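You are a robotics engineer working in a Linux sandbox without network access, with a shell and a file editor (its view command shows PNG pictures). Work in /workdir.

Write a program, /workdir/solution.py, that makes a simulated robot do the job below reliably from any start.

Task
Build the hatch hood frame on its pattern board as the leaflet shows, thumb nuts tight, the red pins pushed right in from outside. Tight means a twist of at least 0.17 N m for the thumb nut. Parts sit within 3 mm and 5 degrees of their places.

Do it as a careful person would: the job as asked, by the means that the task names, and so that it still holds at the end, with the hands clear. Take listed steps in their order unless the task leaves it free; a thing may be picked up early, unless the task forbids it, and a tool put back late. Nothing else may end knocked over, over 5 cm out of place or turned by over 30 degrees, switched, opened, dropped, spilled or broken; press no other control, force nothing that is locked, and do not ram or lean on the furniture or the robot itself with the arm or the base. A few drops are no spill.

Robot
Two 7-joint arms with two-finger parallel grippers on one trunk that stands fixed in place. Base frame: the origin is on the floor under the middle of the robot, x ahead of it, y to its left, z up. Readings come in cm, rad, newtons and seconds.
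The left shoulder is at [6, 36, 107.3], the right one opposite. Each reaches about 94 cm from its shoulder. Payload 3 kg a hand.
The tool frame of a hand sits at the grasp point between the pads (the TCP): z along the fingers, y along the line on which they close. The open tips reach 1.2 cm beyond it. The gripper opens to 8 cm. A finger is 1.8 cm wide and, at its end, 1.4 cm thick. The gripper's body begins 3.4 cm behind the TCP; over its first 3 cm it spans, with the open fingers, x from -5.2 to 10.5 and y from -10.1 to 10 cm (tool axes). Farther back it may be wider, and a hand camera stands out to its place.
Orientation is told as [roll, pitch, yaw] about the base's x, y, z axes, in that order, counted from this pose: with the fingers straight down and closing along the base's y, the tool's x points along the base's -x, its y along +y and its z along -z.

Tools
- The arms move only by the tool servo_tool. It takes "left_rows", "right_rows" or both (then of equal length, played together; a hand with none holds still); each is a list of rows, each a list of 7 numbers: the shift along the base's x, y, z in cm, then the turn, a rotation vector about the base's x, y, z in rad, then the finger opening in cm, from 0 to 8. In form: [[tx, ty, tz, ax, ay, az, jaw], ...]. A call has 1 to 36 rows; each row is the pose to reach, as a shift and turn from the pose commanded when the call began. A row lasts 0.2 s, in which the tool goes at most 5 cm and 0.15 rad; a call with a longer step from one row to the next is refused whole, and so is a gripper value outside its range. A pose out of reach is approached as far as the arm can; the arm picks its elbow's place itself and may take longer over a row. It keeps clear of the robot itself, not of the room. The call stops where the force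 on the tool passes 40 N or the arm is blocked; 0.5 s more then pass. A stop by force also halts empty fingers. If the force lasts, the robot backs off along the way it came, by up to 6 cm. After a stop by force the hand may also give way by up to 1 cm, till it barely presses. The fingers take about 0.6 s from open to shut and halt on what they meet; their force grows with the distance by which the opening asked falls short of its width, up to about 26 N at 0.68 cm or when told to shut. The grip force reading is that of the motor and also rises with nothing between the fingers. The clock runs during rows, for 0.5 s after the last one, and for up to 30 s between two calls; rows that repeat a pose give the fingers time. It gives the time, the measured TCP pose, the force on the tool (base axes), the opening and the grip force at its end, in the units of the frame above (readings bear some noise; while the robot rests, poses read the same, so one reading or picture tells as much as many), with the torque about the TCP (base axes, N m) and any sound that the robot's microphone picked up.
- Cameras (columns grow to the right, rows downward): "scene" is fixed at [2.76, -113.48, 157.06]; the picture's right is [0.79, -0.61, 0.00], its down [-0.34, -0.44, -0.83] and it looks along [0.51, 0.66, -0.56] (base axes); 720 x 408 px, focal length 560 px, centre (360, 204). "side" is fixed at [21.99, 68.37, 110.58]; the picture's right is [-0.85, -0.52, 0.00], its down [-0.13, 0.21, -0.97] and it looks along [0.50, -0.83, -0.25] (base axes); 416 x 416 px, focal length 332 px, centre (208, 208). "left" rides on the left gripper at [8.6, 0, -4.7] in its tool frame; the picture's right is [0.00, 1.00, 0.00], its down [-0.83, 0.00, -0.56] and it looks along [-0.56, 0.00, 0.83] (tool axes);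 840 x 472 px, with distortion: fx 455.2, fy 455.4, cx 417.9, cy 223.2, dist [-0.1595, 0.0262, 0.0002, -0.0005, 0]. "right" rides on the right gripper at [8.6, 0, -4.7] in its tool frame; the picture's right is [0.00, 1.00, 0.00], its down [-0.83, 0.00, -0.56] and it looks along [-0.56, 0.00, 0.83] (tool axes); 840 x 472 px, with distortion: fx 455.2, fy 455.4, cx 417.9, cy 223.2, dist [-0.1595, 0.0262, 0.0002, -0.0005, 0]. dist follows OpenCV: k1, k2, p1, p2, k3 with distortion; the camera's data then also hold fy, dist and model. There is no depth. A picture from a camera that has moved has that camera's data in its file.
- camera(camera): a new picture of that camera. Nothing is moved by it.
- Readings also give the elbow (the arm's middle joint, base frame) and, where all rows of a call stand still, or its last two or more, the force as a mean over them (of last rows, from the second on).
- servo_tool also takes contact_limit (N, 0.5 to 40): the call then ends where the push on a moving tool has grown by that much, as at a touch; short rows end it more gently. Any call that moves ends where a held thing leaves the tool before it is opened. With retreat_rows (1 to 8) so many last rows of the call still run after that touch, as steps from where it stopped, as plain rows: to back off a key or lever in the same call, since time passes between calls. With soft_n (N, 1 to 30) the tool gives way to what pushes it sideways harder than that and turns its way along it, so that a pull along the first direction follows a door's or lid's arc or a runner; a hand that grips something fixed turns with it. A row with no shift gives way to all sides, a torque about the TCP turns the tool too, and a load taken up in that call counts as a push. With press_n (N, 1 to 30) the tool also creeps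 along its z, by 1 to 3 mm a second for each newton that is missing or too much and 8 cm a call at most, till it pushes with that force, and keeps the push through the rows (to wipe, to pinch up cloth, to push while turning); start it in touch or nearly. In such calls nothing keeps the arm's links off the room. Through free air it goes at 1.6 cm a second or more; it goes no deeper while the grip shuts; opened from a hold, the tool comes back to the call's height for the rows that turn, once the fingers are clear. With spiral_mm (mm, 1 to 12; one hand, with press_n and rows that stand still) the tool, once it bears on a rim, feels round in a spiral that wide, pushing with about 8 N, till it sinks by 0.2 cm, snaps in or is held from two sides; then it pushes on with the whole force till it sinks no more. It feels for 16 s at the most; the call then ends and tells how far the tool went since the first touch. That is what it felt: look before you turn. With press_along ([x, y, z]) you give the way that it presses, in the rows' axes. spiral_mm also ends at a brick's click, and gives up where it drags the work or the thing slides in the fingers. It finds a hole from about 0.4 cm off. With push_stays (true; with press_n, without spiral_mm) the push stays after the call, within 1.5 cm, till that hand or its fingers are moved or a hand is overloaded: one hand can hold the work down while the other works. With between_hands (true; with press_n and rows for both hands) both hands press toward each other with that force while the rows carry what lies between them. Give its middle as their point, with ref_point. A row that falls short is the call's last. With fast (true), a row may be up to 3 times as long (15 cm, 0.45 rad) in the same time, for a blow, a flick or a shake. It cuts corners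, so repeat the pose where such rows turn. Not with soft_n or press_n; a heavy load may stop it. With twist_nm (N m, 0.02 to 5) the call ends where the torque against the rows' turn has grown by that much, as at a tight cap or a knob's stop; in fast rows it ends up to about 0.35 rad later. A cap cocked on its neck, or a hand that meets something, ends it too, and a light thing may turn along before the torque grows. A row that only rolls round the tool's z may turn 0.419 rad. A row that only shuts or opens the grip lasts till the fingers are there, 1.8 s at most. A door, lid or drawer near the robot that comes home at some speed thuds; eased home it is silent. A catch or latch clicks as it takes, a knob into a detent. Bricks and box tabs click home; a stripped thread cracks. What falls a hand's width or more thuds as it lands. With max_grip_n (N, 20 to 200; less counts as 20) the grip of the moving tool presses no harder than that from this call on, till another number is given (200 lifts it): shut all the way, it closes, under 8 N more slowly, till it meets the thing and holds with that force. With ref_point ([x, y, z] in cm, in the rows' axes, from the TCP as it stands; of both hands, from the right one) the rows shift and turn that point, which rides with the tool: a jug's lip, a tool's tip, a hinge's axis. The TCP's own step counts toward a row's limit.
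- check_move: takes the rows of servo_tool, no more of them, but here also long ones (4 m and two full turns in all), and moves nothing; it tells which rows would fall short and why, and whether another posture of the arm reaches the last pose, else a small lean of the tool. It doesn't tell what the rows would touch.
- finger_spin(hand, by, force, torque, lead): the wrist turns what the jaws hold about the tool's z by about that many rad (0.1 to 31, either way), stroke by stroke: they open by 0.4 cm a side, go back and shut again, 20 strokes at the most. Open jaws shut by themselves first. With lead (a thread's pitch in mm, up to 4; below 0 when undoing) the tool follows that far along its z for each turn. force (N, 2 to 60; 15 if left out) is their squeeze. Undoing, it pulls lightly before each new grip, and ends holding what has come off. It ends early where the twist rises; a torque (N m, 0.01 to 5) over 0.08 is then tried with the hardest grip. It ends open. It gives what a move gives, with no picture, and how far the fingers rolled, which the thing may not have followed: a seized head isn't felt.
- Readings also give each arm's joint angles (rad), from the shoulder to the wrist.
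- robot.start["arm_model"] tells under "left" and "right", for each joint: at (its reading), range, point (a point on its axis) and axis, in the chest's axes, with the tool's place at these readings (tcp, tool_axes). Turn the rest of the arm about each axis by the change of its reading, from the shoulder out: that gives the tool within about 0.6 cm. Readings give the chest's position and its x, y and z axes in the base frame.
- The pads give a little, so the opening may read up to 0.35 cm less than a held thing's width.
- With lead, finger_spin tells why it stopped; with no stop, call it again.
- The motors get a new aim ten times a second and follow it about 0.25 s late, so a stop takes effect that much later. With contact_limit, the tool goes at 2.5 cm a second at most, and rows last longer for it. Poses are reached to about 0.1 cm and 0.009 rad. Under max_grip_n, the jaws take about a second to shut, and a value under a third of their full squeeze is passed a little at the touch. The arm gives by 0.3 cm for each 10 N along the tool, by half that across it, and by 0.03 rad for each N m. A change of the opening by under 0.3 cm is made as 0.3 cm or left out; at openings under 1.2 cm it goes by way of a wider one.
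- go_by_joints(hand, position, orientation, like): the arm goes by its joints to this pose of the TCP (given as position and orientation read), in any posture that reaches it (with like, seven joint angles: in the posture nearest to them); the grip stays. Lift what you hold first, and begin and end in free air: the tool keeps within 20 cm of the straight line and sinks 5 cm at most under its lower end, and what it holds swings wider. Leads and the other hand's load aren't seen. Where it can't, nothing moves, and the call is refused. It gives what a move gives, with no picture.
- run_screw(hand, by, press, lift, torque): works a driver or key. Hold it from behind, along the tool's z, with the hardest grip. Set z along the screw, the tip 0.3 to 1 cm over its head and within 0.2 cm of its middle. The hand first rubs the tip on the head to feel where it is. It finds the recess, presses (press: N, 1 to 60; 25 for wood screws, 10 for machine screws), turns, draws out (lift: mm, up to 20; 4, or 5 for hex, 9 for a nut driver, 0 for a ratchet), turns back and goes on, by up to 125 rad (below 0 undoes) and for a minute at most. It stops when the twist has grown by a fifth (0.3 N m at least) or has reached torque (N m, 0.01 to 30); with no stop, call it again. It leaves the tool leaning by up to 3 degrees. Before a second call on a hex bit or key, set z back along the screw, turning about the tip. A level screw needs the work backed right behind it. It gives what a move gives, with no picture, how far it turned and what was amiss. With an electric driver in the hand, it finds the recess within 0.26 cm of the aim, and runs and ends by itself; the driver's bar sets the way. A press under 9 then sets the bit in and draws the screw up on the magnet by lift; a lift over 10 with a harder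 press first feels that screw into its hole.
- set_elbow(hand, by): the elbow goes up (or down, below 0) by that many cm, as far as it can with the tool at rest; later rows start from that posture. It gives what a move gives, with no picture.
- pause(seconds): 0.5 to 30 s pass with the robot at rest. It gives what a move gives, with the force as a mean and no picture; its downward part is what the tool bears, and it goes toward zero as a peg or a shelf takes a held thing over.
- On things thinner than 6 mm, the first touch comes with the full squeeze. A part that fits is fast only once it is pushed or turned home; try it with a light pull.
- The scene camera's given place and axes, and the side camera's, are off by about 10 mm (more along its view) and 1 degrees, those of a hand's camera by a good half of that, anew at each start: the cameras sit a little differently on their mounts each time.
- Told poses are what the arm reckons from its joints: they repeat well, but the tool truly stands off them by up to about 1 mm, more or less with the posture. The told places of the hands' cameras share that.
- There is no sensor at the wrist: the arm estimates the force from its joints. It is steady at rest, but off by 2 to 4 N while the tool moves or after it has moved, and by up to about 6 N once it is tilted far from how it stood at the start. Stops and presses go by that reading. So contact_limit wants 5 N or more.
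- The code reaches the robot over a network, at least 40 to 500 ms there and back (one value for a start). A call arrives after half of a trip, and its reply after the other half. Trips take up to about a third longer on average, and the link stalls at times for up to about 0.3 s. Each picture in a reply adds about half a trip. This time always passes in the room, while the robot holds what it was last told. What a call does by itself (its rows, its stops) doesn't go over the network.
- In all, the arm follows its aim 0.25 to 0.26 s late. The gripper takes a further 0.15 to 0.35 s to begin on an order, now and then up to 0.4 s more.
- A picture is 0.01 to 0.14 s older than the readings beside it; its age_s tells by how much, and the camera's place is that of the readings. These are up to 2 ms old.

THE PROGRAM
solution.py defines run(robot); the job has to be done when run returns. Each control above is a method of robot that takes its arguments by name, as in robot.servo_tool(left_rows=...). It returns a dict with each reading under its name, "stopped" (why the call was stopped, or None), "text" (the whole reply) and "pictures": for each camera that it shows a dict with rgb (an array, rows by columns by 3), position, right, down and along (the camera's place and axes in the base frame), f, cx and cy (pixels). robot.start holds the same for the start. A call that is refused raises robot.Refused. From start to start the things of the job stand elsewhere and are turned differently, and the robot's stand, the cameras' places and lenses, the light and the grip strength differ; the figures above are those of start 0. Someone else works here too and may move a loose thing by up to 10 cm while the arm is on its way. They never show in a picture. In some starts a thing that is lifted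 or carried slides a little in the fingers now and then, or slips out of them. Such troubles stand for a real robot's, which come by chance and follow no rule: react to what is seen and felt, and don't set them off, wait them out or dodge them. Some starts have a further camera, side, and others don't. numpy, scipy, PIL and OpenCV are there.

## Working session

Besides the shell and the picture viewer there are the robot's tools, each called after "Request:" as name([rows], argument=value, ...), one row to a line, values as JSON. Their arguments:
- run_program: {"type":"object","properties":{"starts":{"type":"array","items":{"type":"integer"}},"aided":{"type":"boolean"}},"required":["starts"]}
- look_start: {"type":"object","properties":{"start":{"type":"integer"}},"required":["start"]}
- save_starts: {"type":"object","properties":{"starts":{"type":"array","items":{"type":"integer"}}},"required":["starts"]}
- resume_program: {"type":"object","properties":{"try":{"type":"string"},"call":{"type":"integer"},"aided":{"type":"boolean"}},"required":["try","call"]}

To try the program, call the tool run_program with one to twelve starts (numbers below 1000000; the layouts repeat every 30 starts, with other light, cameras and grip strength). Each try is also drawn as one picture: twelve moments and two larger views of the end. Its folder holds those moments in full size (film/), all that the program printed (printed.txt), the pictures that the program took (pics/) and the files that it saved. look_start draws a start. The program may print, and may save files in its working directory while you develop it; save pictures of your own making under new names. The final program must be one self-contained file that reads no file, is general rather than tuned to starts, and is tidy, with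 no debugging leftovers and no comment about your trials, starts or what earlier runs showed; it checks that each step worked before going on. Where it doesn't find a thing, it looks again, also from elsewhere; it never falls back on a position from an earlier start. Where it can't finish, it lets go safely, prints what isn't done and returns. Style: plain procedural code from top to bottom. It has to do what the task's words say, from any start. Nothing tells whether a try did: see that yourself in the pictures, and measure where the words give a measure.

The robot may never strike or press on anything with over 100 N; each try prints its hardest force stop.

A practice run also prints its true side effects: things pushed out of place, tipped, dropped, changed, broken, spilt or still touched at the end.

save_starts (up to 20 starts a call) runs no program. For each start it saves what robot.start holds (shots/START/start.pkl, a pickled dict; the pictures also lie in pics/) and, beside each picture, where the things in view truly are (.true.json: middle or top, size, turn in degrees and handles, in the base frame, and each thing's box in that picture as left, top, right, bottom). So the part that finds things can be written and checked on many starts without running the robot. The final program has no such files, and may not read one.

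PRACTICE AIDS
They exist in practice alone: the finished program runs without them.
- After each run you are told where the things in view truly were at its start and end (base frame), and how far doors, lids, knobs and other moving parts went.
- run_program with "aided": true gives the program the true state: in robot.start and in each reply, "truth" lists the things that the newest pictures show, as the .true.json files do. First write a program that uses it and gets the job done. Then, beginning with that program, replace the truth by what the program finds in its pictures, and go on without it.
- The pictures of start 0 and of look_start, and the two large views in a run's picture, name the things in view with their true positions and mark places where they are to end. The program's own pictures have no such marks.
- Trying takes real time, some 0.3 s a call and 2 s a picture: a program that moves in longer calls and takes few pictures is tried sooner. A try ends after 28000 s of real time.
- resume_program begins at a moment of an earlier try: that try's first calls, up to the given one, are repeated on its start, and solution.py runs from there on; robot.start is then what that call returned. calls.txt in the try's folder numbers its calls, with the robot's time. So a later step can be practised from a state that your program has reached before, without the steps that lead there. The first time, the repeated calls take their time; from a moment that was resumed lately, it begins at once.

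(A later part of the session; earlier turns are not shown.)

```bash
cd /workdir && ls && ls src && wc -l src/* && ls runs && cat build.py && cat exp/go.py exp/full.py
```

```text
ba0.py
build.py
calls.py
devkit.py
devlib.py
ed.py
exp
fit0.py
lib.py
mont.py
pics
runs
shots
show.py
simworld.py
solution.py
src
start0
t1.py
t10.py
t11.py
t12.py
t13.py
t14.py
t15.py
t16.py
t17.py
t18.py
t19.py
t2.py
t20.py
t21.py
t22.py
t23.py
t24.py
t25.py
t26.py
t27.py
t3.py
t4.py
t5.py
t6.py
t7.py
t8.py
t9.py
tmp
truth.py
tune.py
vis0.py
1_shapes.py
2_vision.py
3_arms.py
4_moves.py
5_looking.py
6_planning.py
7_survey.py
8_handling.py
9_job.py
  292 src/1_shapes.py
  285 src/2_vision.py
  105 src/3_arms.py
  175 src/4_moves.py
  233 src/5_looking.py
  214 src/6_planning.py
  185 src/7_survey.py
  291 src/8_handling.py
  184 src/9_job.py
 1964 total
003_start0
004_start0
005_start0
006_start0
007_start0
007_start11
007_start14
007_start2
008_start0
008_start11
009_start0
009_start11
010_start0
011_start0
012_start0
013_start0
014_start0
015_start0
015_start1
015_start2
015_start4
015_start5
015_start6
016_start1
016_start10
016_start11
016_start12
016_start13
016_start14
016_start15
016_start16
016_start3
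016_start7
016_start8
016_start9
017_start4
018_start4
import sys,glob,base64,re,pickle
src=''.join(open(f).read() for f in sorted(glob.glob('/workdir/src/[0-9]*.py')))
args=sys.argv[1:]
if args:
    state=[a for a in args if a.endswith('.pkl')]
    src=src.replace('def run(robot):','def real_run(robot):')+open('/workdir/devkit.py').read()+''.join(open(f).read() for f in args if f.endswith('.py'))
    if state:
        src+='_STATE=%r\n'%base64.b64encode(open(state[0],'rb').read()); print('resume at call',pickle.load(open(state[0],'rb'))[3:])
else:
    src=re.sub(r'(?m)^ *(note|save_state|show_truth)\(.*\n','',src)
open('/workdir/solution.py','w').write(src)
compile(src,'solution.py','exec'); print(len(src.splitlines()),'lines')
def dev_run(robot):
    load_state(robot)
    n=sum(t['built'] for t in things)-1
    for k in range(n,len(STEPS)):
        build(*STEPS[k]); save_state('s%d'%(k+1))
    withdraw()
def dev_run(robot):
    real_run(robot)
```

```bash
cd /workdir && cat src/1_shapes.py src/2_vision.py
```

```text
"""Builds the hatch hood frame: pads, deck mounts, thumb nuts, bows, pins and battens.

Parts are found and measured by fitting their edges in the pictures of the hand cameras.
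Lengths are in cm, angles in rad, and poses are 4 x 4 matrices in the base frame.
"""
import itertools

import cv2
import numpy as np
from numpy import pi
from numpy.linalg import inv, norm
from scipy.spatial import KDTree
from scipy.spatial.transform import Rotation

X, Y, Z = np.eye(3)
HANDS = ("right", "left")
OTHER = {"right": "left", "left": "right"}


# ---------------------------------------------------------------- poses

def unit(v):
    return v / np.sqrt((v * v).sum(-1, keepdims=True) + 1e-18)


def cross(a, b):
    """As np.cross, but quicker."""
    a, b = np.asarray(a).T, np.asarray(b).T
    return np.array([a[1] * b[2] - a[2] * b[1], a[2] * b[0] - a[0] * b[2], a[0] * b[1] - a[1] * b[0]]).T


def rigid(shift=(0, 0, 0), turn=(0, 0, 0)):
    pose = np.eye(4)
    pose[:3, :3] = cv2.Rodrigues(np.array(turn, float))[0]
    pose[:3, 3] = shift
    return pose


def flat(x, y, z, yaw=0.0):
    return rigid((x, y, z), (0, 0, yaw))


def frame(origin, z_axis, y_hint=None):
    """The pose at origin with this z axis and its y axis nearest to the hint."""
    z = unit(np.array(z_axis, float))
    if y_hint is None:
        y_hint = Y if abs(z[1]) < 0.9 else X
    x = unit(cross(y_hint, z))
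    pose = np.eye(4)
    pose[:3] = np.array([x, cross(z, x), z, origin]).T
    return pose


def shifted(pose, shift):
    return rigid(shift) @ pose


def turned(pose, turn, about):
    return rigid(about) @ rigid(turn=turn) @ rigid(-np.asarray(about)) @ pose


def transform(pose, points):
    return np.asarray(points, float) @ pose[:3, :3].T + pose[:3, 3]


def turn_between(start, end):
    return Rotation.from_matrix(end[:3, :3] @ start[:3, :3].T).as_rotvec()


def between_poses(a, b, share):
    return shifted(turned(a, share * turn_between(a, b), a[:3, 3]), share * (b[:3, 3] - a[:3, 3]))


def distance(a, b):
    return norm(a[:3, 3] - b[:3, 3])


def tilt_of(pose):
    return np.arccos(np.clip(pose[2, 2], -1, 1))


def yaw_of(pose):
    return np.arctan2(pose[1, 0], pose[0, 0])


def wrap(angle):
    return (angle + pi) % (2 * pi) - pi


# ---------------------------------------------------------------- shapes
# A shape holds edge samples (point, tangent, the normals of both faces, and a signed radius
# where the edge is the contour of a rod) and solids (pose, half sizes, round or not).

def shape(edges=(), solids=()):
    return {"edges": np.vstack([np.zeros((0, 13)), *edges]), "solids": list(solids)}


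def join(*shapes):
    return shape([s["edges"] for s in shapes], [solid for s in shapes for solid in s["solids"]])


def placed(pose, body):
    edges = body["edges"].copy()
    edges[:, :12] = (edges[:, :12].reshape(-1, 3) @ pose[:3, :3].T).reshape(-1, 12)
    edges[:, :3] += pose[:3, 3]
    return shape([edges], [(pose @ at, half, is_round) for at, half, is_round in body["solids"]])


def segment(a, b, face, other_face, radius=0.0):
    a, b = np.array(a, float), np.array(b, float)
    length = norm(b - a)
    count = int(max(1, min(length / 0.14, 12), length / 0.4))
    points = a + np.outer((np.arange(count) + 0.5) / count, b - a)
    return np.c_[points, np.tile(np.r_[unit(b - a), face, other_face, radius], (count, 1))]


def circle(centre, axis, radius, walled=False):
    at = frame(centre, axis)
    angles = np.linspace(0, 2 * pi, int(max(24, 30 * radius)), endpoint=False)
    radial = np.outer(np.cos(angles), at[:3, 0]) + np.outer(np.sin(angles), at[:3, 1])
    face = np.tile(at[:3, 2], (len(angles), 1))
    return np.c_[at[:3, 3] + radius * radial, cross(face, radial), face,
                 radial if walled else face, 0 * angles]


def prism_edges(corners, z0, z1):
    corners = np.array(corners, float)
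    following = np.roll(corners, -1, axis=0)
    sides = unit(cross(np.c_[following - corners, np.zeros(len(corners))], Z))
    edges = []
    for k, (a, b) in enumerate(zip(corners, following)):
        edges += [segment([*a, z0], [*a, z1], sides[k - 1], sides[k]),
                  segment([*a, z1], [*b, z1], sides[k], Z),
                  segment([*a, z0], [*b, z0], sides[k], -Z)]
    return edges


def box_solid(xs, ys, zs):
    low, high = np.sort([xs, ys, zs], axis=1).T
    return rigid((low + high) / 2), (high - low) / 2, False


def rod_solid(a, b, radius):
    a, b = np.array(a, float), np.array(b, float)
    return frame((a + b) / 2, b - a), np.array([radius, radius, norm(b - a) / 2]), True


def box(xs, ys, zs):
    (x0, x1), (y0, y1) = sorted(xs), sorted(ys)
    return shape(prism_edges([(x0, y0), (x1, y0), (x1, y1), (x0, y1)], *zs), [box_solid(xs, ys, zs)])


def rod(a, b, radius, caps=(False, True)):
    axis = np.subtract(b, a)
    edges = [segment(a, b, Z, Z, side * radius) for side in (1, -1)]
    edges += [circle(end, side * axis, radius, walled=True)
              for end, side, shown in zip((a, b), (-1, 1), caps) if shown]
    return shape(edges, [rod_solid(a, b, radius)])


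def hole(centre, axis, radius):
    return shape([circle(centre, axis, radius)])


def surface_points(body, step=0.45):
    """Points all over the solids of a shape, to keep the arms away from."""
    clouds = []
    for at, half, is_round in body["solids"]:
        spacing = max(step, np.sort(half)[1] / 16)
        grid = np.stack(np.meshgrid(*[np.linspace(-1, 1, int(2 * h / spacing) + 2) for h in half]), -1)
        grid = grid[np.abs(grid).max(-1) == 1]
        if is_round:
            grid[:, :2] = unit(grid[:, :2]) * np.abs(grid[:, :2]).max(1, keepdims=True)
        clouds.append(transform(at, grid * half))
    return np.vstack(clouds)


# ---------------------------------------------------------------- the kit

SIGNS = (1, -1)
CORNERS = list(itertools.product(SIGNS, SIGNS))
BOARD_THICKNESS, PAD_THICKNESS, PLATE_THICKNESS = 1.2, 1.2, 0.5
STUD_X, STUD_Y, STUD_HEIGHT = 5.8, 13.0, 3.0
FORK_OFFSET, FORK_HALF_WIDTH, PIN_HEIGHT = 5.2, 0.94, 2.2
BOW_HEIGHT, PEG_SPACING = 15.0, 5.5
NUT_HEIGHT, PIN_LENGTH, PIN_RADIUS = 2.0, 2.38, 0.74


def board_shape():
    pieces = [box((-13.5, 13.5), (-17, 17), (-BOARD_THICKNESS, 0))]
    for grow in (-0.06, 0.06):
        line = [(sx * 8.19 + (1.48 + grow) * np.cos(a), sy * 7.98 + (1.48 + grow) * np.sin(a), 0)
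                for k, (sx, sy) in enumerate([(1, 1), (-1, 1), (-1, -1), (1, -1)])
                for a in np.linspace(k * pi / 2, (k + 1) * pi / 2, 5)]
        pieces.append(shape([segment(line[k - 1], line[k], Z, Z) for k in range(len(line))]))
    for sx, sy in CORNERS:
        x, y = sx * STUD_X, sy * STUD_Y
        pieces += [hole((sx * 12.2, sy * 9.0, 0.02), Z, 0.39), rod((x, y, 0), (x, y, STUD_HEIGHT), 0.26)]
    return join(*pieces)


def pad_shape():
    top = PAD_THICKNESS
    return join(box((-13.2, 13.2), (-1.8, 1.8), (0, top)),
                *[hole((s * STUD_X, 0, top), Z, 0.345) for s in SIGNS],
                *[rod((s * 8.3, 0, top), (s * 8.3, 0, 1.9), 0.25) for s in SIGNS])


def mount_shape():
    """The origin lies under the stud hole, and x points to the fork."""
    top, fork = PLATE_THICKNESS, FORK_OFFSET
    pieces = [box((-1.4, 6.8), (-1.4, 1.4), (0, top))]
    pieces += [hole((x, 0, z), face, 0.345) for x in (0, 2.5) for z, face in ((top, Z), (0, -Z))]
    for s in SIGNS:
        pieces += [box((fork - 1.36, fork + 1.36), (s * 0.47, s * FORK_HALF_WIDTH), (top, 3.28)),
                   box((fork + s * 1.06, fork + s * 1.36), (-0.47, 0.47), (top, 1.6)),
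                   hole((fork, s * FORK_HALF_WIDTH, PIN_HEIGHT), s * Y, 0.36),
                   hole((fork, s * 0.47, PIN_HEIGHT), -s * Y, 0.36)]
    return join(*pieces)


def nut_shape():
    knob, bore = rod((0, 0, 0.8), (0, 0, NUT_HEIGHT), 1.16, caps=(True, True)), NUT_HEIGHT - 0.1
    return join(shape([knob["edges"]], [rod_solid((0, 0, 0.8), (0, 0, bore), 1.16)]),
                rod((0, 0, 0), (0, 0, 0.8), 0.72, caps=(True, False)),
                hole((0, 0, NUT_HEIGHT), Z, 0.42), hole((0, 0, bore), Z, 0.32), hole((0, 0, 0), -Z, 0.34))


def bow_shape():
    """The origin lies midway between the feet, and y runs from foot to foot."""
    bend, top = 5.0, BOW_HEIGHT
    pieces = [rod((0, bend - STUD_Y, top), (0, STUD_Y - bend, top), 1.09, caps=(False, False))]
    for s in SIGNS:
        y = s * STUD_Y
        arc = [(0, y - s * bend * (1 - np.cos(a)), top - bend * (1 - np.sin(a))) for a in np.linspace(0, pi / 2, 11)]
        line = [(0, y, 6.4)] + arc
        pieces += [rod(a, b, 1.09, caps=(False, False)) for a, b in zip(line, line[1:])]
        pieces += [rod((0, y, 3.85), (0, y, 6.35), 1.39), box((-1, 1), (y - 0.4, y + 0.4), (0, 3.2)),
                   hole((0, y + 0.4, 1.7), Y, 0.36), hole((0, y - 0.4, 1.7), -Y, 0.36)]
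    pieces += [rod((0, k * PEG_SPACING, top + 1.1), (0, k * PEG_SPACING, top + 2.55), 0.27) for k in (-1, 0, 1)]
    return join(*pieces)


def pin_shape():
    """The origin lies on the face of the collar, and x points to the tip."""
    octagon = [(0.8 * np.cos(a), 0.8 * np.sin(a)) for a in np.arange(0.5, 8) * pi / 4]
    along_x = frame((0, 0, 0), X, Z)
    pieces = [rod((0, 0, 0), (PIN_LENGTH, 0, 0), 0.3, caps=(False, False)), hole((PIN_LENGTH + 0.05, 0, 0), X, 0.13),
              rod((-1.0, 0, 0), (-0.31, 0, 0), 0.545, caps=(False, False))]
    for back, front in ((-0.31, 0.0), (-2.55, -1.0)):
        solid = rod_solid((0, 0, back), (0, 0, front), PIN_RADIUS - 0.02)
        pieces.append(placed(along_x, shape(prism_edges(octagon, back, front), [solid])))
    return join(*pieces)


def batten_shape():
    return join(box((-12.8, 12.8), (-1, 1), (0, 1.05)), *[hole((s * 11, 0, 1.05), Z, 0.395) for s in SIGNS])


def rack_shape():
    pieces = [box((-15.0, 15.0), (-5.66, 5.66), (0, 0.8))]
    for sx, sy in CORNERS:
        xs, ys, zs = sx * np.array([11.9, 12.45, 13.55, 14.1]), sy * np.array([1.89, 2.45, 4.75, 5.31]), (0.8, 2.6)
        walls = [box_solid(*sides, zs) for k in (0, 2) for sides in ((xs[k:k + 2], ys[::3]), (xs[::3], ys[k:k + 2]))]
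        pieces += [shape([box(xs[::3], ys[::3], zs)["edges"]], walls), hole((sx * 6.0, sy * 4.46, 0.82), Z, 0.39)]
    return join(*pieces)


def weight_shape():
    """The red weight, which is no part of the job."""
    return join(rod((0, 0, 0), (0, 0, 1.4), 3.7, caps=(True, True)), rod((0, 0, 1.4), (0, 0, 3.8), 1.1), rod((0, 0, 3.8), (0, 0, 5.4), 1.5))


def leaflet_shape():
    """The leaning leaflet, from its lower edge."""
    return placed(rigid(turn=0.53 * Y), box((0, 0.6), (-21.2, 21.2), (0, 31.5)))


SHAPES = {"board": board_shape(), "pad": pad_shape(), "mount": mount_shape(), "nut": nut_shape(),
          "bow": bow_shape(), "pin": pin_shape(), "batten": batten_shape(), "rack": rack_shape(), "weight": weight_shape(),
          "leaflet": leaflet_shape(), "unseen": join(*[box((-20, 20), (s * 28, s * 55), (0, 19)) for s in SIGNS])}
CLOUDS = {kind: surface_points(body) for kind, body in SHAPES.items()}
MIDDLES = {kind: cloud.mean(0) for kind, cloud in CLOUDS.items()}
RADII = {kind: norm(cloud - MIDDLES[kind], axis=1).max() for kind, cloud in CLOUDS.items()}


def solids_of(kind, pose):
    return [(pose @ at, half, is_round) for at, half, is_round in SHAPES[kind]["solids"]]


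def middle_of(kind, pose):
    return transform(pose, MIDDLES[kind])


# ---------------------------------------------------------------- edges in pictures
# A view holds a picture, its lens, the camera's pose ("eye"), the solids of the robot that may
# hide things ("arms"), and perhaps a mask of the pixels that are to be heeded ("open").

def make_view(picture):
    axes = Rotation.from_matrix(np.column_stack([picture[k] for k in ("right", "down", "along")]))
    told = rigid(picture["position"], axes.as_rotvec())
    return {"image": picture["rgb"], "told": told, "eye": told, "arms": [], "open": None,
            "focal": np.array([picture["f"], picture.get("fy", picture["f"])]),
            "centre": np.array([picture["cx"], picture["cy"]]),
            "dist": np.array(picture.get("dist", np.zeros(5)), float)}


def smoothed(view):
    return cv2.GaussianBlur(view["image"].astype(np.float32), (0, 0), 0.7)


def project(view, points):
    """Pixels of points that are given in the camera's frame."""
    depth = np.maximum(points[..., 2], 0.5)
    x, y = np.clip(points[..., 0] / depth, -3, 3), np.clip(points[..., 1] / depth, -3, 3)
    k1, k2, p1, p2, k3 = view["dist"]
    r = x * x + y * y
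    gain = 1 + r * (k1 + r * (k2 + r * k3))
    bent = np.stack([x * gain + 2 * p1 * x * y + p2 * (r + 2 * x * x),
                     y * gain + 2 * p2 * x * y + p1 * (r + 2 * y * y)], -1)
    return bent * view["focal"] + view["centre"]


def in_picture(view, points, border=4):
    pixels = project(view, points)
    size = np.array(view["image"].shape[1::-1])
    return (points[..., 2] > 1) & (pixels > border).all(-1) & (pixels < size - border).all(-1)


def sample(image, pixels):
    pixels = pixels.astype(np.float32)
    return cv2.remap(image, pixels[..., 0], pixels[..., 1], cv2.INTER_CUBIC, borderMode=cv2.BORDER_REPLICATE)


def heeded(view, pixels):
    return 1.0 if view["open"] is None else sample(view["open"], pixels)


def hidden(points, eye, solids, grow):
    """Which points have one of the solids between them and the eye."""
    result = np.zeros(len(points), bool)
    if not solids or not len(points):
        return result
    sight = unit(points - eye)
    for at, half, is_round in solids:
        middle = at[:3, 3] - eye
        near = np.flatnonzero(~result & (middle @ middle - (sight @ middle) ** 2 < (norm(half) + 0.3) ** 2))
        if not len(near):
            continue
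        start = (points[near] - at[:3, 3]) @ at[:3, :3]
        way = (eye - points[near]) @ at[:3, :3] + 1e-9
        limits = np.array([(s * (half + grow) - start) / way for s in SIGNS])
        enter, leave = limits.min(0).max(1), limits.max(0).min(1)
        if is_round:
            a, b = (way[:, :2] ** 2).sum(1), (start[:, :2] * way[:, :2]).sum(1)
            root = np.sqrt(np.maximum(b * b - a * ((start[:, :2] ** 2).sum(1) - (half[0] + grow) ** 2), 0))
            enter, leave = np.maximum(enter, (-b - root) / a), np.minimum(leave, (-b + root) / a)
        result[near] = np.maximum(enter, 0.03 / norm(way, axis=1) * (grow > 0)) < np.minimum(leave, 1)
    return result


def outline(body, eye):
    """Points and tangents of the edges that a shape shows to an eye in its own frame."""
    edges = body["edges"]
    points, tangents, radius = edges[:, :3].copy(), edges[:, 3:6], edges[:, 12:]
    sight = eye - points
    facing = ((sight * edges[:, 6:9]).sum(1) > 0) | ((sight * edges[:, 9:12]).sum(1) > 0) | (radius[:, 0] != 0)
    across = sight - tangents * (sight * tangents).sum(1, keepdims=True)
    ratio = np.minimum(np.abs(radius) / np.maximum(norm(across, axis=1, keepdims=True), 1e-6), 1)
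    points += np.abs(radius) * ratio * unit(across) + radius * np.sqrt(1 - ratio ** 2) * cross(tangents, unit(across))
    facing &= norm(across, axis=1) > 0.15 * norm(sight, axis=1)
    points, tangents = points[facing], tangents[facing]
    free = ~hidden(points, eye, body["solids"], -0.03)
    return points[free], tangents[free]


def visible_edges(view, body, pose, blockers):
    """The outline of a shape, in its own frame, without what the picture misses or other things hide."""
    to_camera = inv(view["eye"]) @ pose
    points, tangents = outline(body, inv(to_camera)[:3, 3])
    seen = transform(to_camera, points)
    keep = np.flatnonzero(in_picture(view, seen) & (heeded(view, project(view, seen)[None]) > 0.5) if len(seen) else [])
    world, eye = transform(pose, points[keep]), view["eye"][:3, 3]
    keep = keep[~(hidden(world, eye, view["arms"], 0.08) | hidden(world, eye, blockers, -0.08))]
    keep = keep[np.linspace(0, len(keep) - 1, min(len(keep), 700)).astype(int)]
    return points[keep], tangents[keep]


def edge_candidates(view, points, tangents, reach):
    """Across each expected edge: the normal in the picture, and the offset and strength of the edges there."""
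    pixels = project(view, points)
    along = unit(project(view, points + 0.01 * tangents) - pixels)
    normal = along[:, ::-1] * (-1, 1)
    steps = np.arange(-reach - 1, reach + 2.0)
    line = pixels[:, None] + steps[:, None] * normal[:, None]
    image = smoothed(view)
    gradients = (cv2.Scharr(image, -1, dx, 1 - dx, scale=1 / 96) for dx in (1, 0))
    gx, gy = (sum(sample(g, line + k * along[:, None]) for k in (-1.5, 0, 1.5)) for g in gradients)
    across, lengthwise = (((gx * d[:, :1, None] + gy * d[:, 1:, None]) ** 2).mean(2) for d in (normal, along))
    strength = np.maximum(across - 3 * lengthwise, 0) / (across + lengthwise + 9) * heeded(view, line)
    before, here, after = (np.log(across[:, k:k + len(steps) - 2] + 1e-3) for k in range(3))
    peak = (here >= before) & (here > after)
    offsets = steps[1:-1] + peak * 0.5 * (before - after) / np.minimum(before - 2 * here + after, -1e-6)
    return normal, offsets, strength[:, 1:-1] * peak


def settle(x, jacobian, offsets, strength, widths):
    """Draws the parameters to the nearest edges, ever more narrowly. Returns them and each point's match."""
    rows = np.arange(len(offsets))
    for width in widths:
        misses = offsets - (jacobian @ x)[:, None]
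        weights = strength / (1 + (misses / width) ** 2) ** 2
        best = weights.argmax(1)
        weighted = jacobian.T * weights[rows, best] / (2.0 + width ** 2)
        x = np.linalg.solve(weighted @ jacobian + np.eye(len(x)), weighted @ offsets[rows, best])
    return x, (strength * np.exp(-0.5 * ((offsets - (jacobian @ x)[:, None]) / 1.1) ** 2)).max(1)


def promising_starts(jacobian, offsets, strength, reach):
    """Among random parameters, a few distinct ones that put the outline near many edges."""
    trials = np.random.default_rng(0).normal(size=(2500, jacobian.shape[1]))
    nearness = cv2.GaussianBlur(cv2.dilate(strength.astype(np.float32), np.ones((1, 1 + 2 * (reach // 12 + 1)))), (5, 1), 0)
    nearness = np.pad(nearness, ((0, 0), (1, 1)))
    rows = np.arange(0, len(offsets), 1 + len(offsets) // 500)
    shifts = trials @ jacobian[rows].T + offsets[rows, reach]
    columns = np.clip(np.rint(shifts - 2 * offsets[rows, reach]).astype(int) + reach + 1, 0, 2 * reach + 2)
    starts = []
    for k in np.argsort(-nearness[rows, columns].sum(1))[:80]:
        if len(starts) < 8 and all(np.abs(shifts[k] - shifts[j]).mean() > 0.08 * reach for j in starts):
            starts.append(k)
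    return list(trials[starts])


def fit(body, views, place, spread, blockers=()):
    """Finds the parameters that lay a shape's outline on the edges in the views.

    place(parameters) gives the shape's pose as each view has it; the parameters are expected
    within about spread of zero. Also returns the share of the outline that met an edge, and
    the number of outline points in sight.
    """
    spread = np.array(spread, float)
    x, match = np.zeros(len(spread)), np.zeros(0)
    for stage in range(3):
        def to_cameras(at):
            return [inv(view["eye"]) @ pose for view, pose in zip(views, place(at * spread))]

        poses, nudged = to_cameras(x), [to_cameras(x + 0.01 * e) for e in np.eye(len(x))]
        seen = []
        for k, view in enumerate(views):
            points, tangents = visible_edges(view, body, view["eye"] @ poses[k], blockers)
            if len(points) >= 5:
                here = transform(poses[k], points)
                flow = [project(view, transform(other[k], points)) - project(view, here) for other in nudged]
                seen.append((view, here, tangents @ poses[k][:3, :3].T, np.stack(flow, -1) / 0.01))
        if not seen:
            return x * spread, 0.0, 0
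        typical = np.median(np.concatenate([norm(flow, axis=(1, 2)) for *_, flow in seen]))
        reach = int(np.clip(2.2 * typical, 5, (60, 9, 5)[stage]))
        found = [edge_candidates(view, points, tangents, reach) for view, points, tangents, _ in seen]
        jacobian = np.vstack([np.einsum("ni,nik->nk", f[0], s[3]) for f, s in zip(found, seen)])
        offsets, strength = (np.vstack([f[k] for f in found]) for k in (1, 2))
        offsets += (jacobian @ x)[:, None]
        fine = [2.0, 1.5, 1.2, 1.0, 1.0]
        results = [settle(x, jacobian, offsets, strength, fine)]
        if stage < 2:
            results.append(settle(x, jacobian, offsets, strength, [*np.geomspace(reach, 2.5, 7), *fine]))
        if stage == 0 and reach > 5:
            results += [settle(start, jacobian, offsets, strength, [2 + reach / 10, 2.5, *fine])
                        for start in promising_starts(jacobian, offsets, strength, reach)]
        x, match = max(results, key=lambda r: r[1].sum() - 0.3 * r[0] @ r[0])
    return x * spread, float(match.mean()), len(match)


def fit_pose(body, views, guess, spread, blockers=(), axes=np.eye(4)):
    """Refines a pose by shifts along, and turns about, axes that are given in the shape's own frame."""
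    free = np.flatnonzero(spread)

    def pose_for(values):
        change = np.zeros(6)
        change[free] = values
        return guess @ axes @ rigid(change[:3], change[3:]) @ inv(axes)

    values, quality, count = fit(body, views, lambda v: [pose_for(v)] * len(views), np.array(spread)[free], blockers)
    return pose_for(values), quality, count


# ---------------------------------------------------------------- searching the bench

def edge_map(views, area, height, scale):
    """The edges that the views agree on at one height, seen from above, by their doubled angle."""
    xs, ys = (np.arange(low + 1.5 / scale, high, 4 / scale) for low, high in area)
    grid = np.stack(np.meshgrid(xs, ys, [height], indexing="ij"), -1)[:, :, 0]
    total = np.zeros((4 * len(xs), 4 * len(ys), 3), np.float32)
    for view in views:
        points = transform(inv(view["eye"]), grid)
        usable = in_picture(view, points)
        usable[usable] = ~hidden(grid[usable], view["eye"][:3, 3], view["arms"], 0.3)
        j, i, columns, rows = cv2.boundingRect(usable.astype(np.uint8))
        if min(columns, rows) > 2:
            coarse = np.dstack([project(view, points), usable * np.minimum(1, (40 / norm(points, axis=2)) ** 3)])
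            fine = cv2.resize(coarse[i:i + rows, j:j + columns].astype(np.float32), None, fx=4, fy=4)
            weight = cv2.erode(fine[..., 2], np.ones((5, 5)), borderValue=0) * heeded(view, fine[..., :2])
            image = sample(smoothed(view), fine[..., :2])
            gx, gy = (cv2.Scharr(image, -1, dx, 1 - dx, scale=1 / 32) for dx in (0, 1))
            xx, yy, xy = (cv2.transform(a * b, np.ones((1, 3)) / 3) for a, b in ((gx, gx), (gy, gy), (gx, gy)))
            scaled = weight / (xx + yy + 60)
            total[4 * i:4 * (i + rows), 4 * j:4 * (j + columns)] += np.dstack([(xx - yy) * scaled, 2 * xy * scaled, weight])
    return total[..., :2] / np.maximum(total[..., 2:], 0.5)


def search(body, views, area, base, yaws, count, scale=7):
    """The likeliest poses of a shape that rests at height base, with their scores."""
    points, tangents = outline(body, 1000 * Z)
    levels = np.round(points[:, 2], 1)
    common = [z for z in np.unique(levels) if np.mean(levels == z) > 0.15]
    maps = {z: edge_map(views, area, base + z, scale) for z in common}
    half = int(norm(points[:, :2], axis=1).max() * scale) + 2
    best, which = -np.inf, 0
    for number, yaw in enumerate(yaws):
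        score = 0
        for z in common:
            cells = np.rint(transform(flat(0, 0, 0, yaw), points[levels == z])[:, :2] * scale).astype(int) + half
            doubled = 2 * (np.arctan2(tangents[levels == z, 1], tangents[levels == z, 0]) + yaw + pi / 2)
            for k, wave in enumerate((np.cos, np.sin)):
                kernel = np.zeros((2 * half + 1, 2 * half + 1), np.float32)
                np.add.at(kernel, tuple(cells.T), wave(doubled))
                score = score + cv2.filter2D(maps[z][..., k], -1, kernel, borderType=cv2.BORDER_CONSTANT)
        score /= np.isin(levels, common).sum()
        best, which = np.maximum(best, score), np.where(score > best, number, which)
    found = []
    for _ in range(count):
        i, j = np.unravel_index(best.argmax(), best.shape)
        found.append((flat(area[0][0] + i / scale, area[1][0] + j / scale, base, yaws[which[i, j]]), float(best[i, j])))
        cv2.circle(best, (int(j), int(i)), int(1.2 * scale), -1, -1)
    return found


def edge_volume(views, area, heights, scale):
    """For each of eight directions, from 0 to 4, how clear an edge the views show at or next to each height and place."""
    doubled = np.arange(8) * pi / 4
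    layers = []
    for height in heights:
        strength = edge_map(views, area, height, scale) @ np.float32([np.cos(doubled), np.sin(doubled)])
        layers.append(cv2.dilate(np.clip(6 * strength, 0, 4).astype(np.uint8), np.ones((3, 3)))[::2, ::2])
    return np.ascontiguousarray(np.transpose(layers, (3, 0, 1, 2)))


def search_tilted(body, views, area, levels, tilts, yaws, scale):
    """For each tilt, the likeliest poses of a shape whose lowest point lies between two levels, with their scores."""
    cell, rise, cloud = 2 / scale, 2.8 / scale, surface_points(body)
    middle = cloud.mean(0)
    rim = int(norm(cloud - middle, axis=1).max() / cell) + 2
    tallest = max(np.ptp(cloud @ tilt[2, :3]) for tilt in tilts)
    volume = edge_volume(views, area, np.arange(levels[0], levels[1] + tallest + 3 * rise, rise), scale)
    size = (int((levels[1] - levels[0]) / rise) + 1, *volume.shape[2:])
    volume = np.pad(volume, ((0, 0), (0, 0), (rim, rim), (rim, rim)))
    found = []
    for tilt in tilts:
        lying = shifted(tilt, -transform(tilt, middle) * (1, 1, 0) - transform(tilt, cloud)[:, 2].min() * Z)
        points, tangents = outline(body, 1000 * lying[2, :3])
        chosen = np.linspace(0, len(points) - 1, 60).astype(int)
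        points, tangents = transform(lying, points[chosen]), tangents[chosen] @ lying[:3, :3].T
        for sector in np.array_split(yaws, 4):
            scores = np.zeros((len(sector), *size), np.uint8)
            for yaw, score in zip(sector, scores):
                cells = np.rint(transform(flat(0, 0, 0, yaw), points) / (cell, cell, rise)).astype(int) + (rim, rim, 0)
                directions = np.rint((np.arctan2(tangents[:, 1], tangents[:, 0]) + yaw + pi / 2) * 8 / pi).astype(int) % 8
                for direction, (i, j, k) in zip(directions.tolist(), cells.clip(0).tolist()):
                    score += volume[direction, k:k + size[0], i:i + size[1], j:j + size[2]]
            best = scores.max((0, 1))
            for _ in range(2):
                i, j = np.unravel_index(best.argmax(), best.shape)
                number, k = np.unravel_index(scores[..., i, j].argmax(), scores.shape[:2])
                at = flat(area[0][0] + i * cell, area[1][0] + j * cell, levels[0] + k * rise, sector[number])
                found.append((int(best[i, j]), at @ lying))
                cv2.circle(best, (int(j), int(i)), int(2.5 / cell), 0, -1)
    return found
```

```bash
cd /workdir && cat src/3_arms.py src/4_moves.py devkit.py
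```

```text
# ---------------------------------------------------------------- the arms

MIRRORED = {"right": 1, "left": -1}
SHOULDERS = {"right": np.array([6.0, -36.0, 107.3]), "left": np.array([6.0, 36.0, 107.3])}
UPPER_ARM, FOREARM, FOREARM_KINK, WRIST_BACK, WRIST_OFFSET = 32.66, 39.28, 0.212, 20.7, 8.8
LONGEST_SPAN = 71.4
ROLL_MIDDLE, ROLL_RANGE = {"right": 0.785, "left": -0.785}, 2.86
FINGERS_DOWN = rigid(turn=pi * Y)
CAMERA = frame((8.6, 0, -4.75), (-0.5624, 0, 0.8269)) @ flat(0, 0, 0, pi / 2)
CAMERA_SOLIDS = [rod_solid((2.8, 0, -9.3), (8.6, 0, -6.9), 0.7), (CAMERA @ rigid(-1.05 * Z), np.array([1.5, 1.45, 1.15]), False)]
HAND_SOLIDS = {hand: [box_solid((-2.2, 2.2), (-10.1, 10.1), (-6.5, -3.4)), box_solid((-3.2, 3.2), (-10.2, 10.2), (-10.8, -6.5)),
                      box_solid((-5.2, -2.2), (-1.7, 1.7), (-8.1, -4.5)), box_solid((-1, 1), (0, 13 * side), (-11.3, -9.5)),
                      box_solid((-2.5, 2.5), (0, -8.8 * side), (-15.5, -10.8)), rod_solid((0, 0, -10.8), (0, 0, -16), 4.5)]
               for hand, side in MIRRORED.items()}


def hand_pose(position, yaw=0.0, lean=(0, 0, 0)):
    """A hand that points down with this yaw, and is then leaned by a turn about a level axis."""
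    return rigid(position, lean) @ flat(0, 0, 0, yaw) @ FINGERS_DOWN


def posture(hand, pose):
    """How the arm stands with its forearm untwisted: elbow, wrist frame, span of the arm, roll of the hand, bend of the wrist."""
    shoulder, fingers = SHOULDERS[hand], pose[:3, 2]
    to_flange = pose[:3, 3] - WRIST_BACK * fingers - shoulder
    out = unit(to_flange - fingers * (to_flange @ fingers))
    wrist = shoulder + to_flange - WRIST_OFFSET * out
    span, line = norm(wrist - shoulder), unit(wrist - shoulder)
    along = min((span ** 2 + UPPER_ARM ** 2 - FOREARM ** 2) / (2 * span), UPPER_ARM)
    elbow = shoulder + along * line - np.sqrt(UPPER_ARM ** 2 - along ** 2) * unit(fingers - line * (fingers @ line))
    roll = ROLL_MIDDLE[hand] + wrap(np.arctan2(-out @ pose[:3, 1], -out @ pose[:3, 0]) - ROLL_MIDDLE[hand])
    bend = np.arctan2((wrist - elbow) @ out, (wrist - elbow) @ fingers) - FOREARM_KINK
    return elbow, frame(wrist, fingers, cross(out, fingers)), span, roll, bend


def reachable(hand, pose, spare=0.0):
    _, wrist, span, roll, bend = posture(hand, pose)
    return (26 < span < LONGEST_SPAN - spare and abs(roll - ROLL_MIDDLE[hand]) < ROLL_RANGE - 0.2 - 0.2 * spare
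            and bend > -0.3 and abs(wrist[2, 1]) < 0.88 - 0.1 * spare and wrist[2, 0] > -0.9 and pose[2, 2] < -0.35)


def crampedness(hand, pose):
    """Grows to 1 as the upper arm comes upright, where its joints are apt to spin."""
    return np.clip((15 - norm((posture(hand, pose)[0] - SHOULDERS[hand])[:2])) / 6, 0, 1)


def grown(solids, by):
    return [(at, half + by, is_round) for at, half, is_round in solids]


def finger_solids(opening):
    return [box_solid((-width, width), (s * opening / 2, s * (opening / 2 + thickness)), zs) for s in SIGNS
            for width, thickness, zs in ((0.9, 1.4, (-0.5, 1.2)), (1.0, 2.0, (-1.8, -0.5)), (1.05, 2.6, (-3.4, -1.8)))]


def arm_solids(hand, pose):
    """The solids from the gripper's body up to the elbow."""
    elbow, wrist, *_ = posture(hand, pose)
    centre, side, back = wrist[:3, 3], MIRRORED[hand] * wrist[:3, 1], unit(elbow - wrist[:3, 3])
    housing = box_solid((-13.2, 0), (-4.6, 4.6), (-8.2, 5.1))
    return [(pose @ at, half, is_round) for at, half, is_round in HAND_SOLIDS[hand] + CAMERA_SOLIDS] + [
        (wrist @ housing[0], *housing[1:]), rod_solid(centre - 5.6 * side, centre + 12.5 * side, 5.4),
        rod_solid(centre + 8.5 * side, centre + 5 * side + 20 * back, 4.2), rod_solid(centre + 14 * back, elbow, 6.5)]


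def gap(solids, points, limit=3.0):
    """The least distance from the points to the solids, if under the limit; below zero for a point inside."""
    centres = np.array([at[:3, 3] for at, _, _ in solids])
    radii = np.array([norm(half) for _, half, _ in solids]) + limit
    if len(points):
        points = points[cv2.inRange(points[None], (centres - radii[:, None]).min(0), (centres + radii[:, None]).max(0))[0] > 0]
    near = (points ** 2).sum(1) - 2 * centres @ points.T < (radii ** 2 - (centres ** 2).sum(1))[:, None]
    for (at, half, is_round), mask in zip(solids, near):
        if mask.any():
            local = np.abs((points[mask] - at[:3, 3]) @ at[:3, :3])
            if is_round:
                local[:, 0], local[:, 1] = np.hypot(local[:, 0], local[:, 1]), -9
            beyond = local - half
            limit = min(limit, (norm(np.maximum(beyond, 0), axis=1) + np.minimum(beyond.max(1), 0)).min())
    return limit


def lowest(solids):
    return min(at[2, 3] - (np.hypot(*at[2, :2]) * half[0] + abs(at[2, 2]) * half[2] if is_round else np.abs(at[2, :3]) @ half)
               for at, half, is_round in solids)


def yaw_and_lean(hand, pose):
    """The arguments of hand_pose for this pose, with the yaw counted within the range of the wrist."""
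    axis = cross(-Z, pose[:3, 2])
    lean = unit(axis) * np.arctan2(norm(axis), -pose[2, 2])
    yaw = yaw_of(rigid(turn=-lean) @ pose @ FINGERS_DOWN)
    x, y, _ = pose[:3, 3] - SHOULDERS[hand]
    expected = np.arctan2(y, x) + posture(hand, pose)[3]
    return expected + wrap(yaw - expected), lean


def between(hand, start, end, step, turn):
    """Poses from start, which is left out, to end, at most step and turn apart."""
    (yaw0, lean0), (yaw1, lean1) = yaw_and_lean(hand, start), yaw_and_lean(hand, end)
    count = int(max(distance(start, end) / step, (abs(yaw1 - yaw0) + norm(lean1 - lean0)) / turn)) + 1
    return [hand_pose(start[:3, 3] + t * (end[:3, 3] - start[:3, 3]), yaw0 + t * (yaw1 - yaw0), lean0 + t * (lean1 - lean0))
            for t in np.arange(1, count + 1) / count]


# ---------------------------------------------------------------- moving

rig = {}  # the robot, its latest readings, and for each hand its pose, its opening, its load and its camera's true place


class Trouble(Exception):
    """A step did not work."""


def reading(hand, name):
    return np.array(rig["readings"][f"{hand}_{name}"], float)


def read_pose(hand):
    turn = Rotation.from_euler("xyz", reading(hand, "orientation")).as_rotvec()
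    return rigid(reading(hand, "position"), turn) @ FINGERS_DOWN


def tool(hand):
    return rig["pose"][hand]


def command(name, **arguments):
    try:
        reply = getattr(rig["robot"], name)(**arguments)
    except rig["robot"].Refused as refusal:
        raise Trouble(f"the robot refused a move ({refusal})") from refusal
    rig["readings"].update(reply)
    return reply


def play(hand, poses, **options):
    """Runs the hand through the poses, a row for each. Returns whether it was stopped.

    Rows count from the pose last commanded, which is the measured one only after a stop.
    """
    for k in range(0, len(poses), 36):
        start, batch = tool(hand), poses[k:k + 36]
        rows = [[*(pose[:3, 3] - start[:3, 3]), *turn_between(start, pose), rig["opening"][hand]] for pose in batch]
        reply = command("servo_tool", **{f"{hand}_rows": np.round(rows, 4).tolist()}, **options)
        if reply["stopped"] or "out of reach" in reply["text"]:
            rig["pose"][hand] = read_pose(hand)
            return True
        rig["pose"][hand] = batch[-1]
    return False


def move(hand, *targets, step=3.0, turn=0.12, **options):
    """Straight moves from target to target."""
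    poses = [tool(hand)]
    for target in targets:
        if not np.allclose(poses[-1], target):
            poses += between(hand, poses[-1], target, step, turn)
    return play(hand, poses[1:] + poses[-1:], **options)


def set_fingers(hand, opening, **options):
    rig["opening"][hand] = opening
    play(hand, [tool(hand)] * 3, **options)
    return float(reading(hand, "finger_gap"))


# ---------------------------------------------------------------- keeping clear

things = []  # what stands on the bench: kind, pose, and whether it has been built in
bench = {}  # the height of the top, and the board


def robot_solids(hand, pose, opening):
    return [(pose @ at, half, is_round) for at, half, is_round in finger_solids(opening)] + arm_solids(hand, pose)


def clouds(left_out=None):
    """Points on all things but one."""
    return np.vstack([transform(thing["pose"], CLOUDS[thing["kind"]]) for thing in things if thing is not left_out])


def obstacles(hand, left_out=None):
    """Points on the things, and well round the other arm, also where that will lower what it holds."""
    other = OTHER[hand]
    poses = [tool(other)] + [shifted(tool(other), -4 * Z)] * bool(rig["held"][other])
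    arms = [surface_points(shape(solids=grown(robot_solids(other, pose, rig["opening"][other]), 4.0)), 2.5) for pose in poses]
    return np.vstack([clouds(left_out), *arms])


def room(hand, pose, opening, points, load=()):
    """The room that is left round the arm, beyond a margin that grows from the fingers to the elbow."""
    solids = robot_solids(hand, pose, opening)
    groups = [(solids[:6], 0.05), (solids[6:-4], 0.35), (solids[-4:], 1.3)]
    if load:
        groups.append(([(pose @ at, half, is_round) for at, half, is_round in load], 0.0))
    return min(min(gap(group, points), lowest(group) - bench["top"]) - margin for group, margin in groups)


def within_reach(hand, pose):
    """The pose, drawn toward the shoulder as far as the arm needs."""
    inward = unit((SHOULDERS[hand] - pose[:3, 3]) * (1, 1, 0))
    return shifted(pose, inward * 1.2 * max(0.0, posture(hand, pose)[2] - LONGEST_SPAN + 0.5))


def route(hand, start, goal, opening, points, load=(), fussy=True):
    """The corners of a free way from start to goal, or None. If fussy, it is the best one for length and room."""
    ends = [(pose, room(hand, pose, opening, points, load)) for pose in (start, goal)]
    known = {}

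    def tightness(pose):
        key = pose.round(3).tobytes()
        if key not in known:
            left = room(hand, pose, opening, points, load) if reachable(hand, pose, -0.6) else -np.inf
            needed = min(0.3, *(min(there, 0.2) - 0.2 + 0.03 * distance(pose, end) for end, there in ends))
            too_low = bench["top"] + min(8.0, *(0.5 * distance(pose, end) for end, _ in ends)) - pose[2, 3]
            known[key] = np.inf if left < needed else max(0.0, 1.2 - left) ** 2 + 0.02 * max(0.0, too_low) + 0.05 * crampedness(hand, pose)
        return known[key]

    def cost_of(way, limit):
        cost = 0.04 * sum(map(distance, way, way[1:]))
        for a, b in zip(way, way[1:]):
            for pose in between(hand, a, b, 1.5, 0.12) if cost < limit and not np.allclose(a, b) else ():
                cost += tightness(pose) if cost < limit else 0
        return cost

    def exits(pose):
        sideways = [shifted(pose, 7 * side) for side in (-X, X, -Y, Y)]
        return [pose, *sorted(sideways, key=lambda out: cost_of([pose, out, within_reach(hand, shifted(out, 12 * Z))], np.inf))[:2]]

    ways = [[start, goal]]
    for first, last, lift in itertools.product(exits(start), exits(goal), (0, 1.5, 3, 5, 7.5, 11, 15, 19, 24)):
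        height = max(start[2, 3], goal[2, 3]) + lift
        if height < bench["top"] + 42:
            tops = [within_reach(hand, shifted(pose, (height - pose[2, 3]) * Z)) for pose in (first, last)]
            ways.append([start, first, *tops, last, goal])
    least, best = np.inf, None
    for way in sorted(ways, key=lambda way: sum(map(distance, way, way[1:]))):
        cost = cost_of(way, least)
        if cost < least:
            least, best = cost - 0.2 if fussy else 0, way[1:]
    return best


def follow_route(hand, goal):
    held = rig["held"][hand]
    load = solids_of(held["kind"], held["in_hand"]) if held else ()
    opening = float(reading(hand, "finger_gap")) if held else rig["opening"][hand]
    corners = route(hand, tool(hand), goal, opening, obstacles(hand, held), load)
    if corners is None:
        raise Trouble(f"there is no free way for the {hand} hand")
    if move(hand, *corners, step=2.0 if held else 3.5) or distance(read_pose(hand), goal) > 1:
        raise Trouble(f"the {hand} hand was stopped on its way")


def travel(hand, goal):
    """Takes the hand, with what it holds, to the goal by a free way.

    The clearances are reckoned with the elbow up and the upper arm not spun round, so both are put right if they have drifted.
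    """
    follow_route(hand, goal)
    if abs(reading(hand, "joint angles")[0]) > 1.7:
        follow_route(hand, hand_pose((48, 1.4 * SHOULDERS[hand][1], bench["top"] + 38)))
        command("go_by_joints", hand=hand, like=[0, 0, 0, 2, 0, 1.1, 0],
                **{name: reading(hand, name).tolist() for name in ("position", "orientation")})
        rig["pose"][hand] = read_pose(hand)
        follow_route(hand, goal)
    if norm(reading(hand, "elbow") - posture(hand, goal)[0]) > 7:
        command("set_elbow", hand=hand, by=30)


def parking_pose(hand):
    return hand_pose((60, 1.6 * SHOULDERS[hand][1], bench["top"] + 25))


def park(hand):
    if distance(tool(hand), parking_pose(hand)) > 1:
        travel(hand, parking_pose(hand))

# ======== development harness ========
import pickle as _pickle, time as _time, base64 as _b64, copy as _copy
np.set_printoptions(suppress=True,linewidth=200,precision=3)
def p6(T): return np.r_[T[:3,3],Rotation.from_matrix(T[:3,:3]).as_euler('xyz')]
_DEV={'pics':0,'fits':[],'base':0}
class Recorder:
    def __init__(s,robot): s._r=robot; s.start=robot.start; s.Refused=robot.Refused; s.log=[('start',{},s._slim(robot.start))]
    def _slim(s,r):
        r=dict(r); r['pictures']={k:{**v,'rgb':None} for k,v in r.get('pictures',{}).items()}; return r
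    def __getattr__(s,name):
        f=getattr(s._r,name)
        def g(**kw):
            try: r=f(**kw)
            except s.Refused as e:
                s.log.append((name,kw,str(e))); raise
            if name=='camera': _DEV['pics']+=1
            s.log.append((name,kw,s._slim(r)))
            if r.get('stopped') or 'sound' in r.get('text','').lower() or 'hear' in r.get('text','').lower(): note('!!',name,(r.get('stopped') or '')[:110],[l[:120] for l in r.get('text','').split('\n') if 'sound' in l.lower() or 'hear' in l.lower()])
            return r
        return g
    def save(s):
        _pickle.dump(s.log,open('log.pkl','wb'))
def note(*a):
    with open('notes.txt','a') as f:
        print('%4d %6.0f p%d'%(_DEV['base']+len(rig['robot'].log)-1,rig['readings']['time_s'],_DEV['pics']),*[round(x,3) if isinstance(x,float) else x for x in a],file=f)
def save_state(name):
    keep={k:v for k,v in rig.items() if k not in('robot','view')}
    keep['readings']={k:v for k,v in keep['readings'].items() if k not in('pictures','truth','text')}
    rig['robot'].save(); _pickle.dump((keep,things,bench,_DEV['base']+len(rig['robot'].log)-1),open(name+'.pkl','wb')); note('STATE',name)
def load_state(robot):
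    keep,th,be,n=_pickle.loads(_b64.b64decode(_STATE)); rig.update(keep,robot=robot,view={}); things[:]=th; bench.update(be); _DEV['base']=n
    if 'covered' not in bench:
        P=np.vstack([transform(t['pose'],CLOUDS[t['kind']]) for t in things])[:,:2]; bench['covered']=(P.min(0),P.max(0))
    for t in things:
        t.setdefault('way',(3.3 if t['kind'] in('pad','bow') else 2.3)*Z)
        if not t['built'] and t['kind'] in GRIPS: t['pose']=rested(t['kind'],t['pose'])
    for h in HANDS: look(h)
def show_truth(kind):
    note('truth',*['%s/%s'%(t['centre'],t.get('yaw')) for t in rig['readings'].get('truth') or [] if t['name'].endswith(kind)])
_make_view=make_view
def make_view(p):
    v=_make_view(p); v['pic']=_DEV['pics']; return v
_fit_pose=fit_pose
def _keep(x):
    with open('fits.pkl','ab') as f: _pickle.dump(x,f)
def fit_pose(body,views,guess,spread,blockers=(),pivot=np.eye(4)):
    r=_fit_pose(body,views,guess,spread,blockers,pivot)
    if len(views)<=3:
        kind=[k for k in SHAPES if SHAPES[k] is body]
        _keep(dict(kind=kind[0] if kind else 'assembly',body=None if kind else {'edges':body['edges'].astype(np.float32),'solids':body['solids']},views=[{**v,'image':None} for v in views],guess=guess,spread=spread,blockers=list(blockers),pivot=pivot,result=r,call=_DEV['base']+len(rig['robot'].log)-1))
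    return r
def dev_begin(robot):
    rig.update(robot=robot,readings=dict(robot.start),opening={h:8.0 for h in HANDS},held={h:None for h in HANDS},
               camera_error={h:np.eye(4) for h in HANDS},camera_offsets={h:[] for h in HANDS},view={},drift={h:np.zeros(3) for h in HANDS})
    rig['pose']={h:read_pose(h) for h in HANDS}
    for h in HANDS:
        if h in robot.start.get('pictures',{}): view_from(h,robot.start['pictures'][h])
def run(robot):
    rec=Recorder(robot)
    try: dev_run(rec)
    except Exception as e:
        import traceback; note('CRASH',traceback.format_exc()); print('CRASH',repr(e)[:150]); save_state('crash')
    finally:
        import resource; rec.save(); note('cpu',{k:v for k,v in __import__('os').environ.items() if 'THREADS' in k},cv2.getNumThreads(),_time.process_time(),'MB',resource.getrusage(resource.RUSAGE_SELF).ru_maxrss//1024)
```

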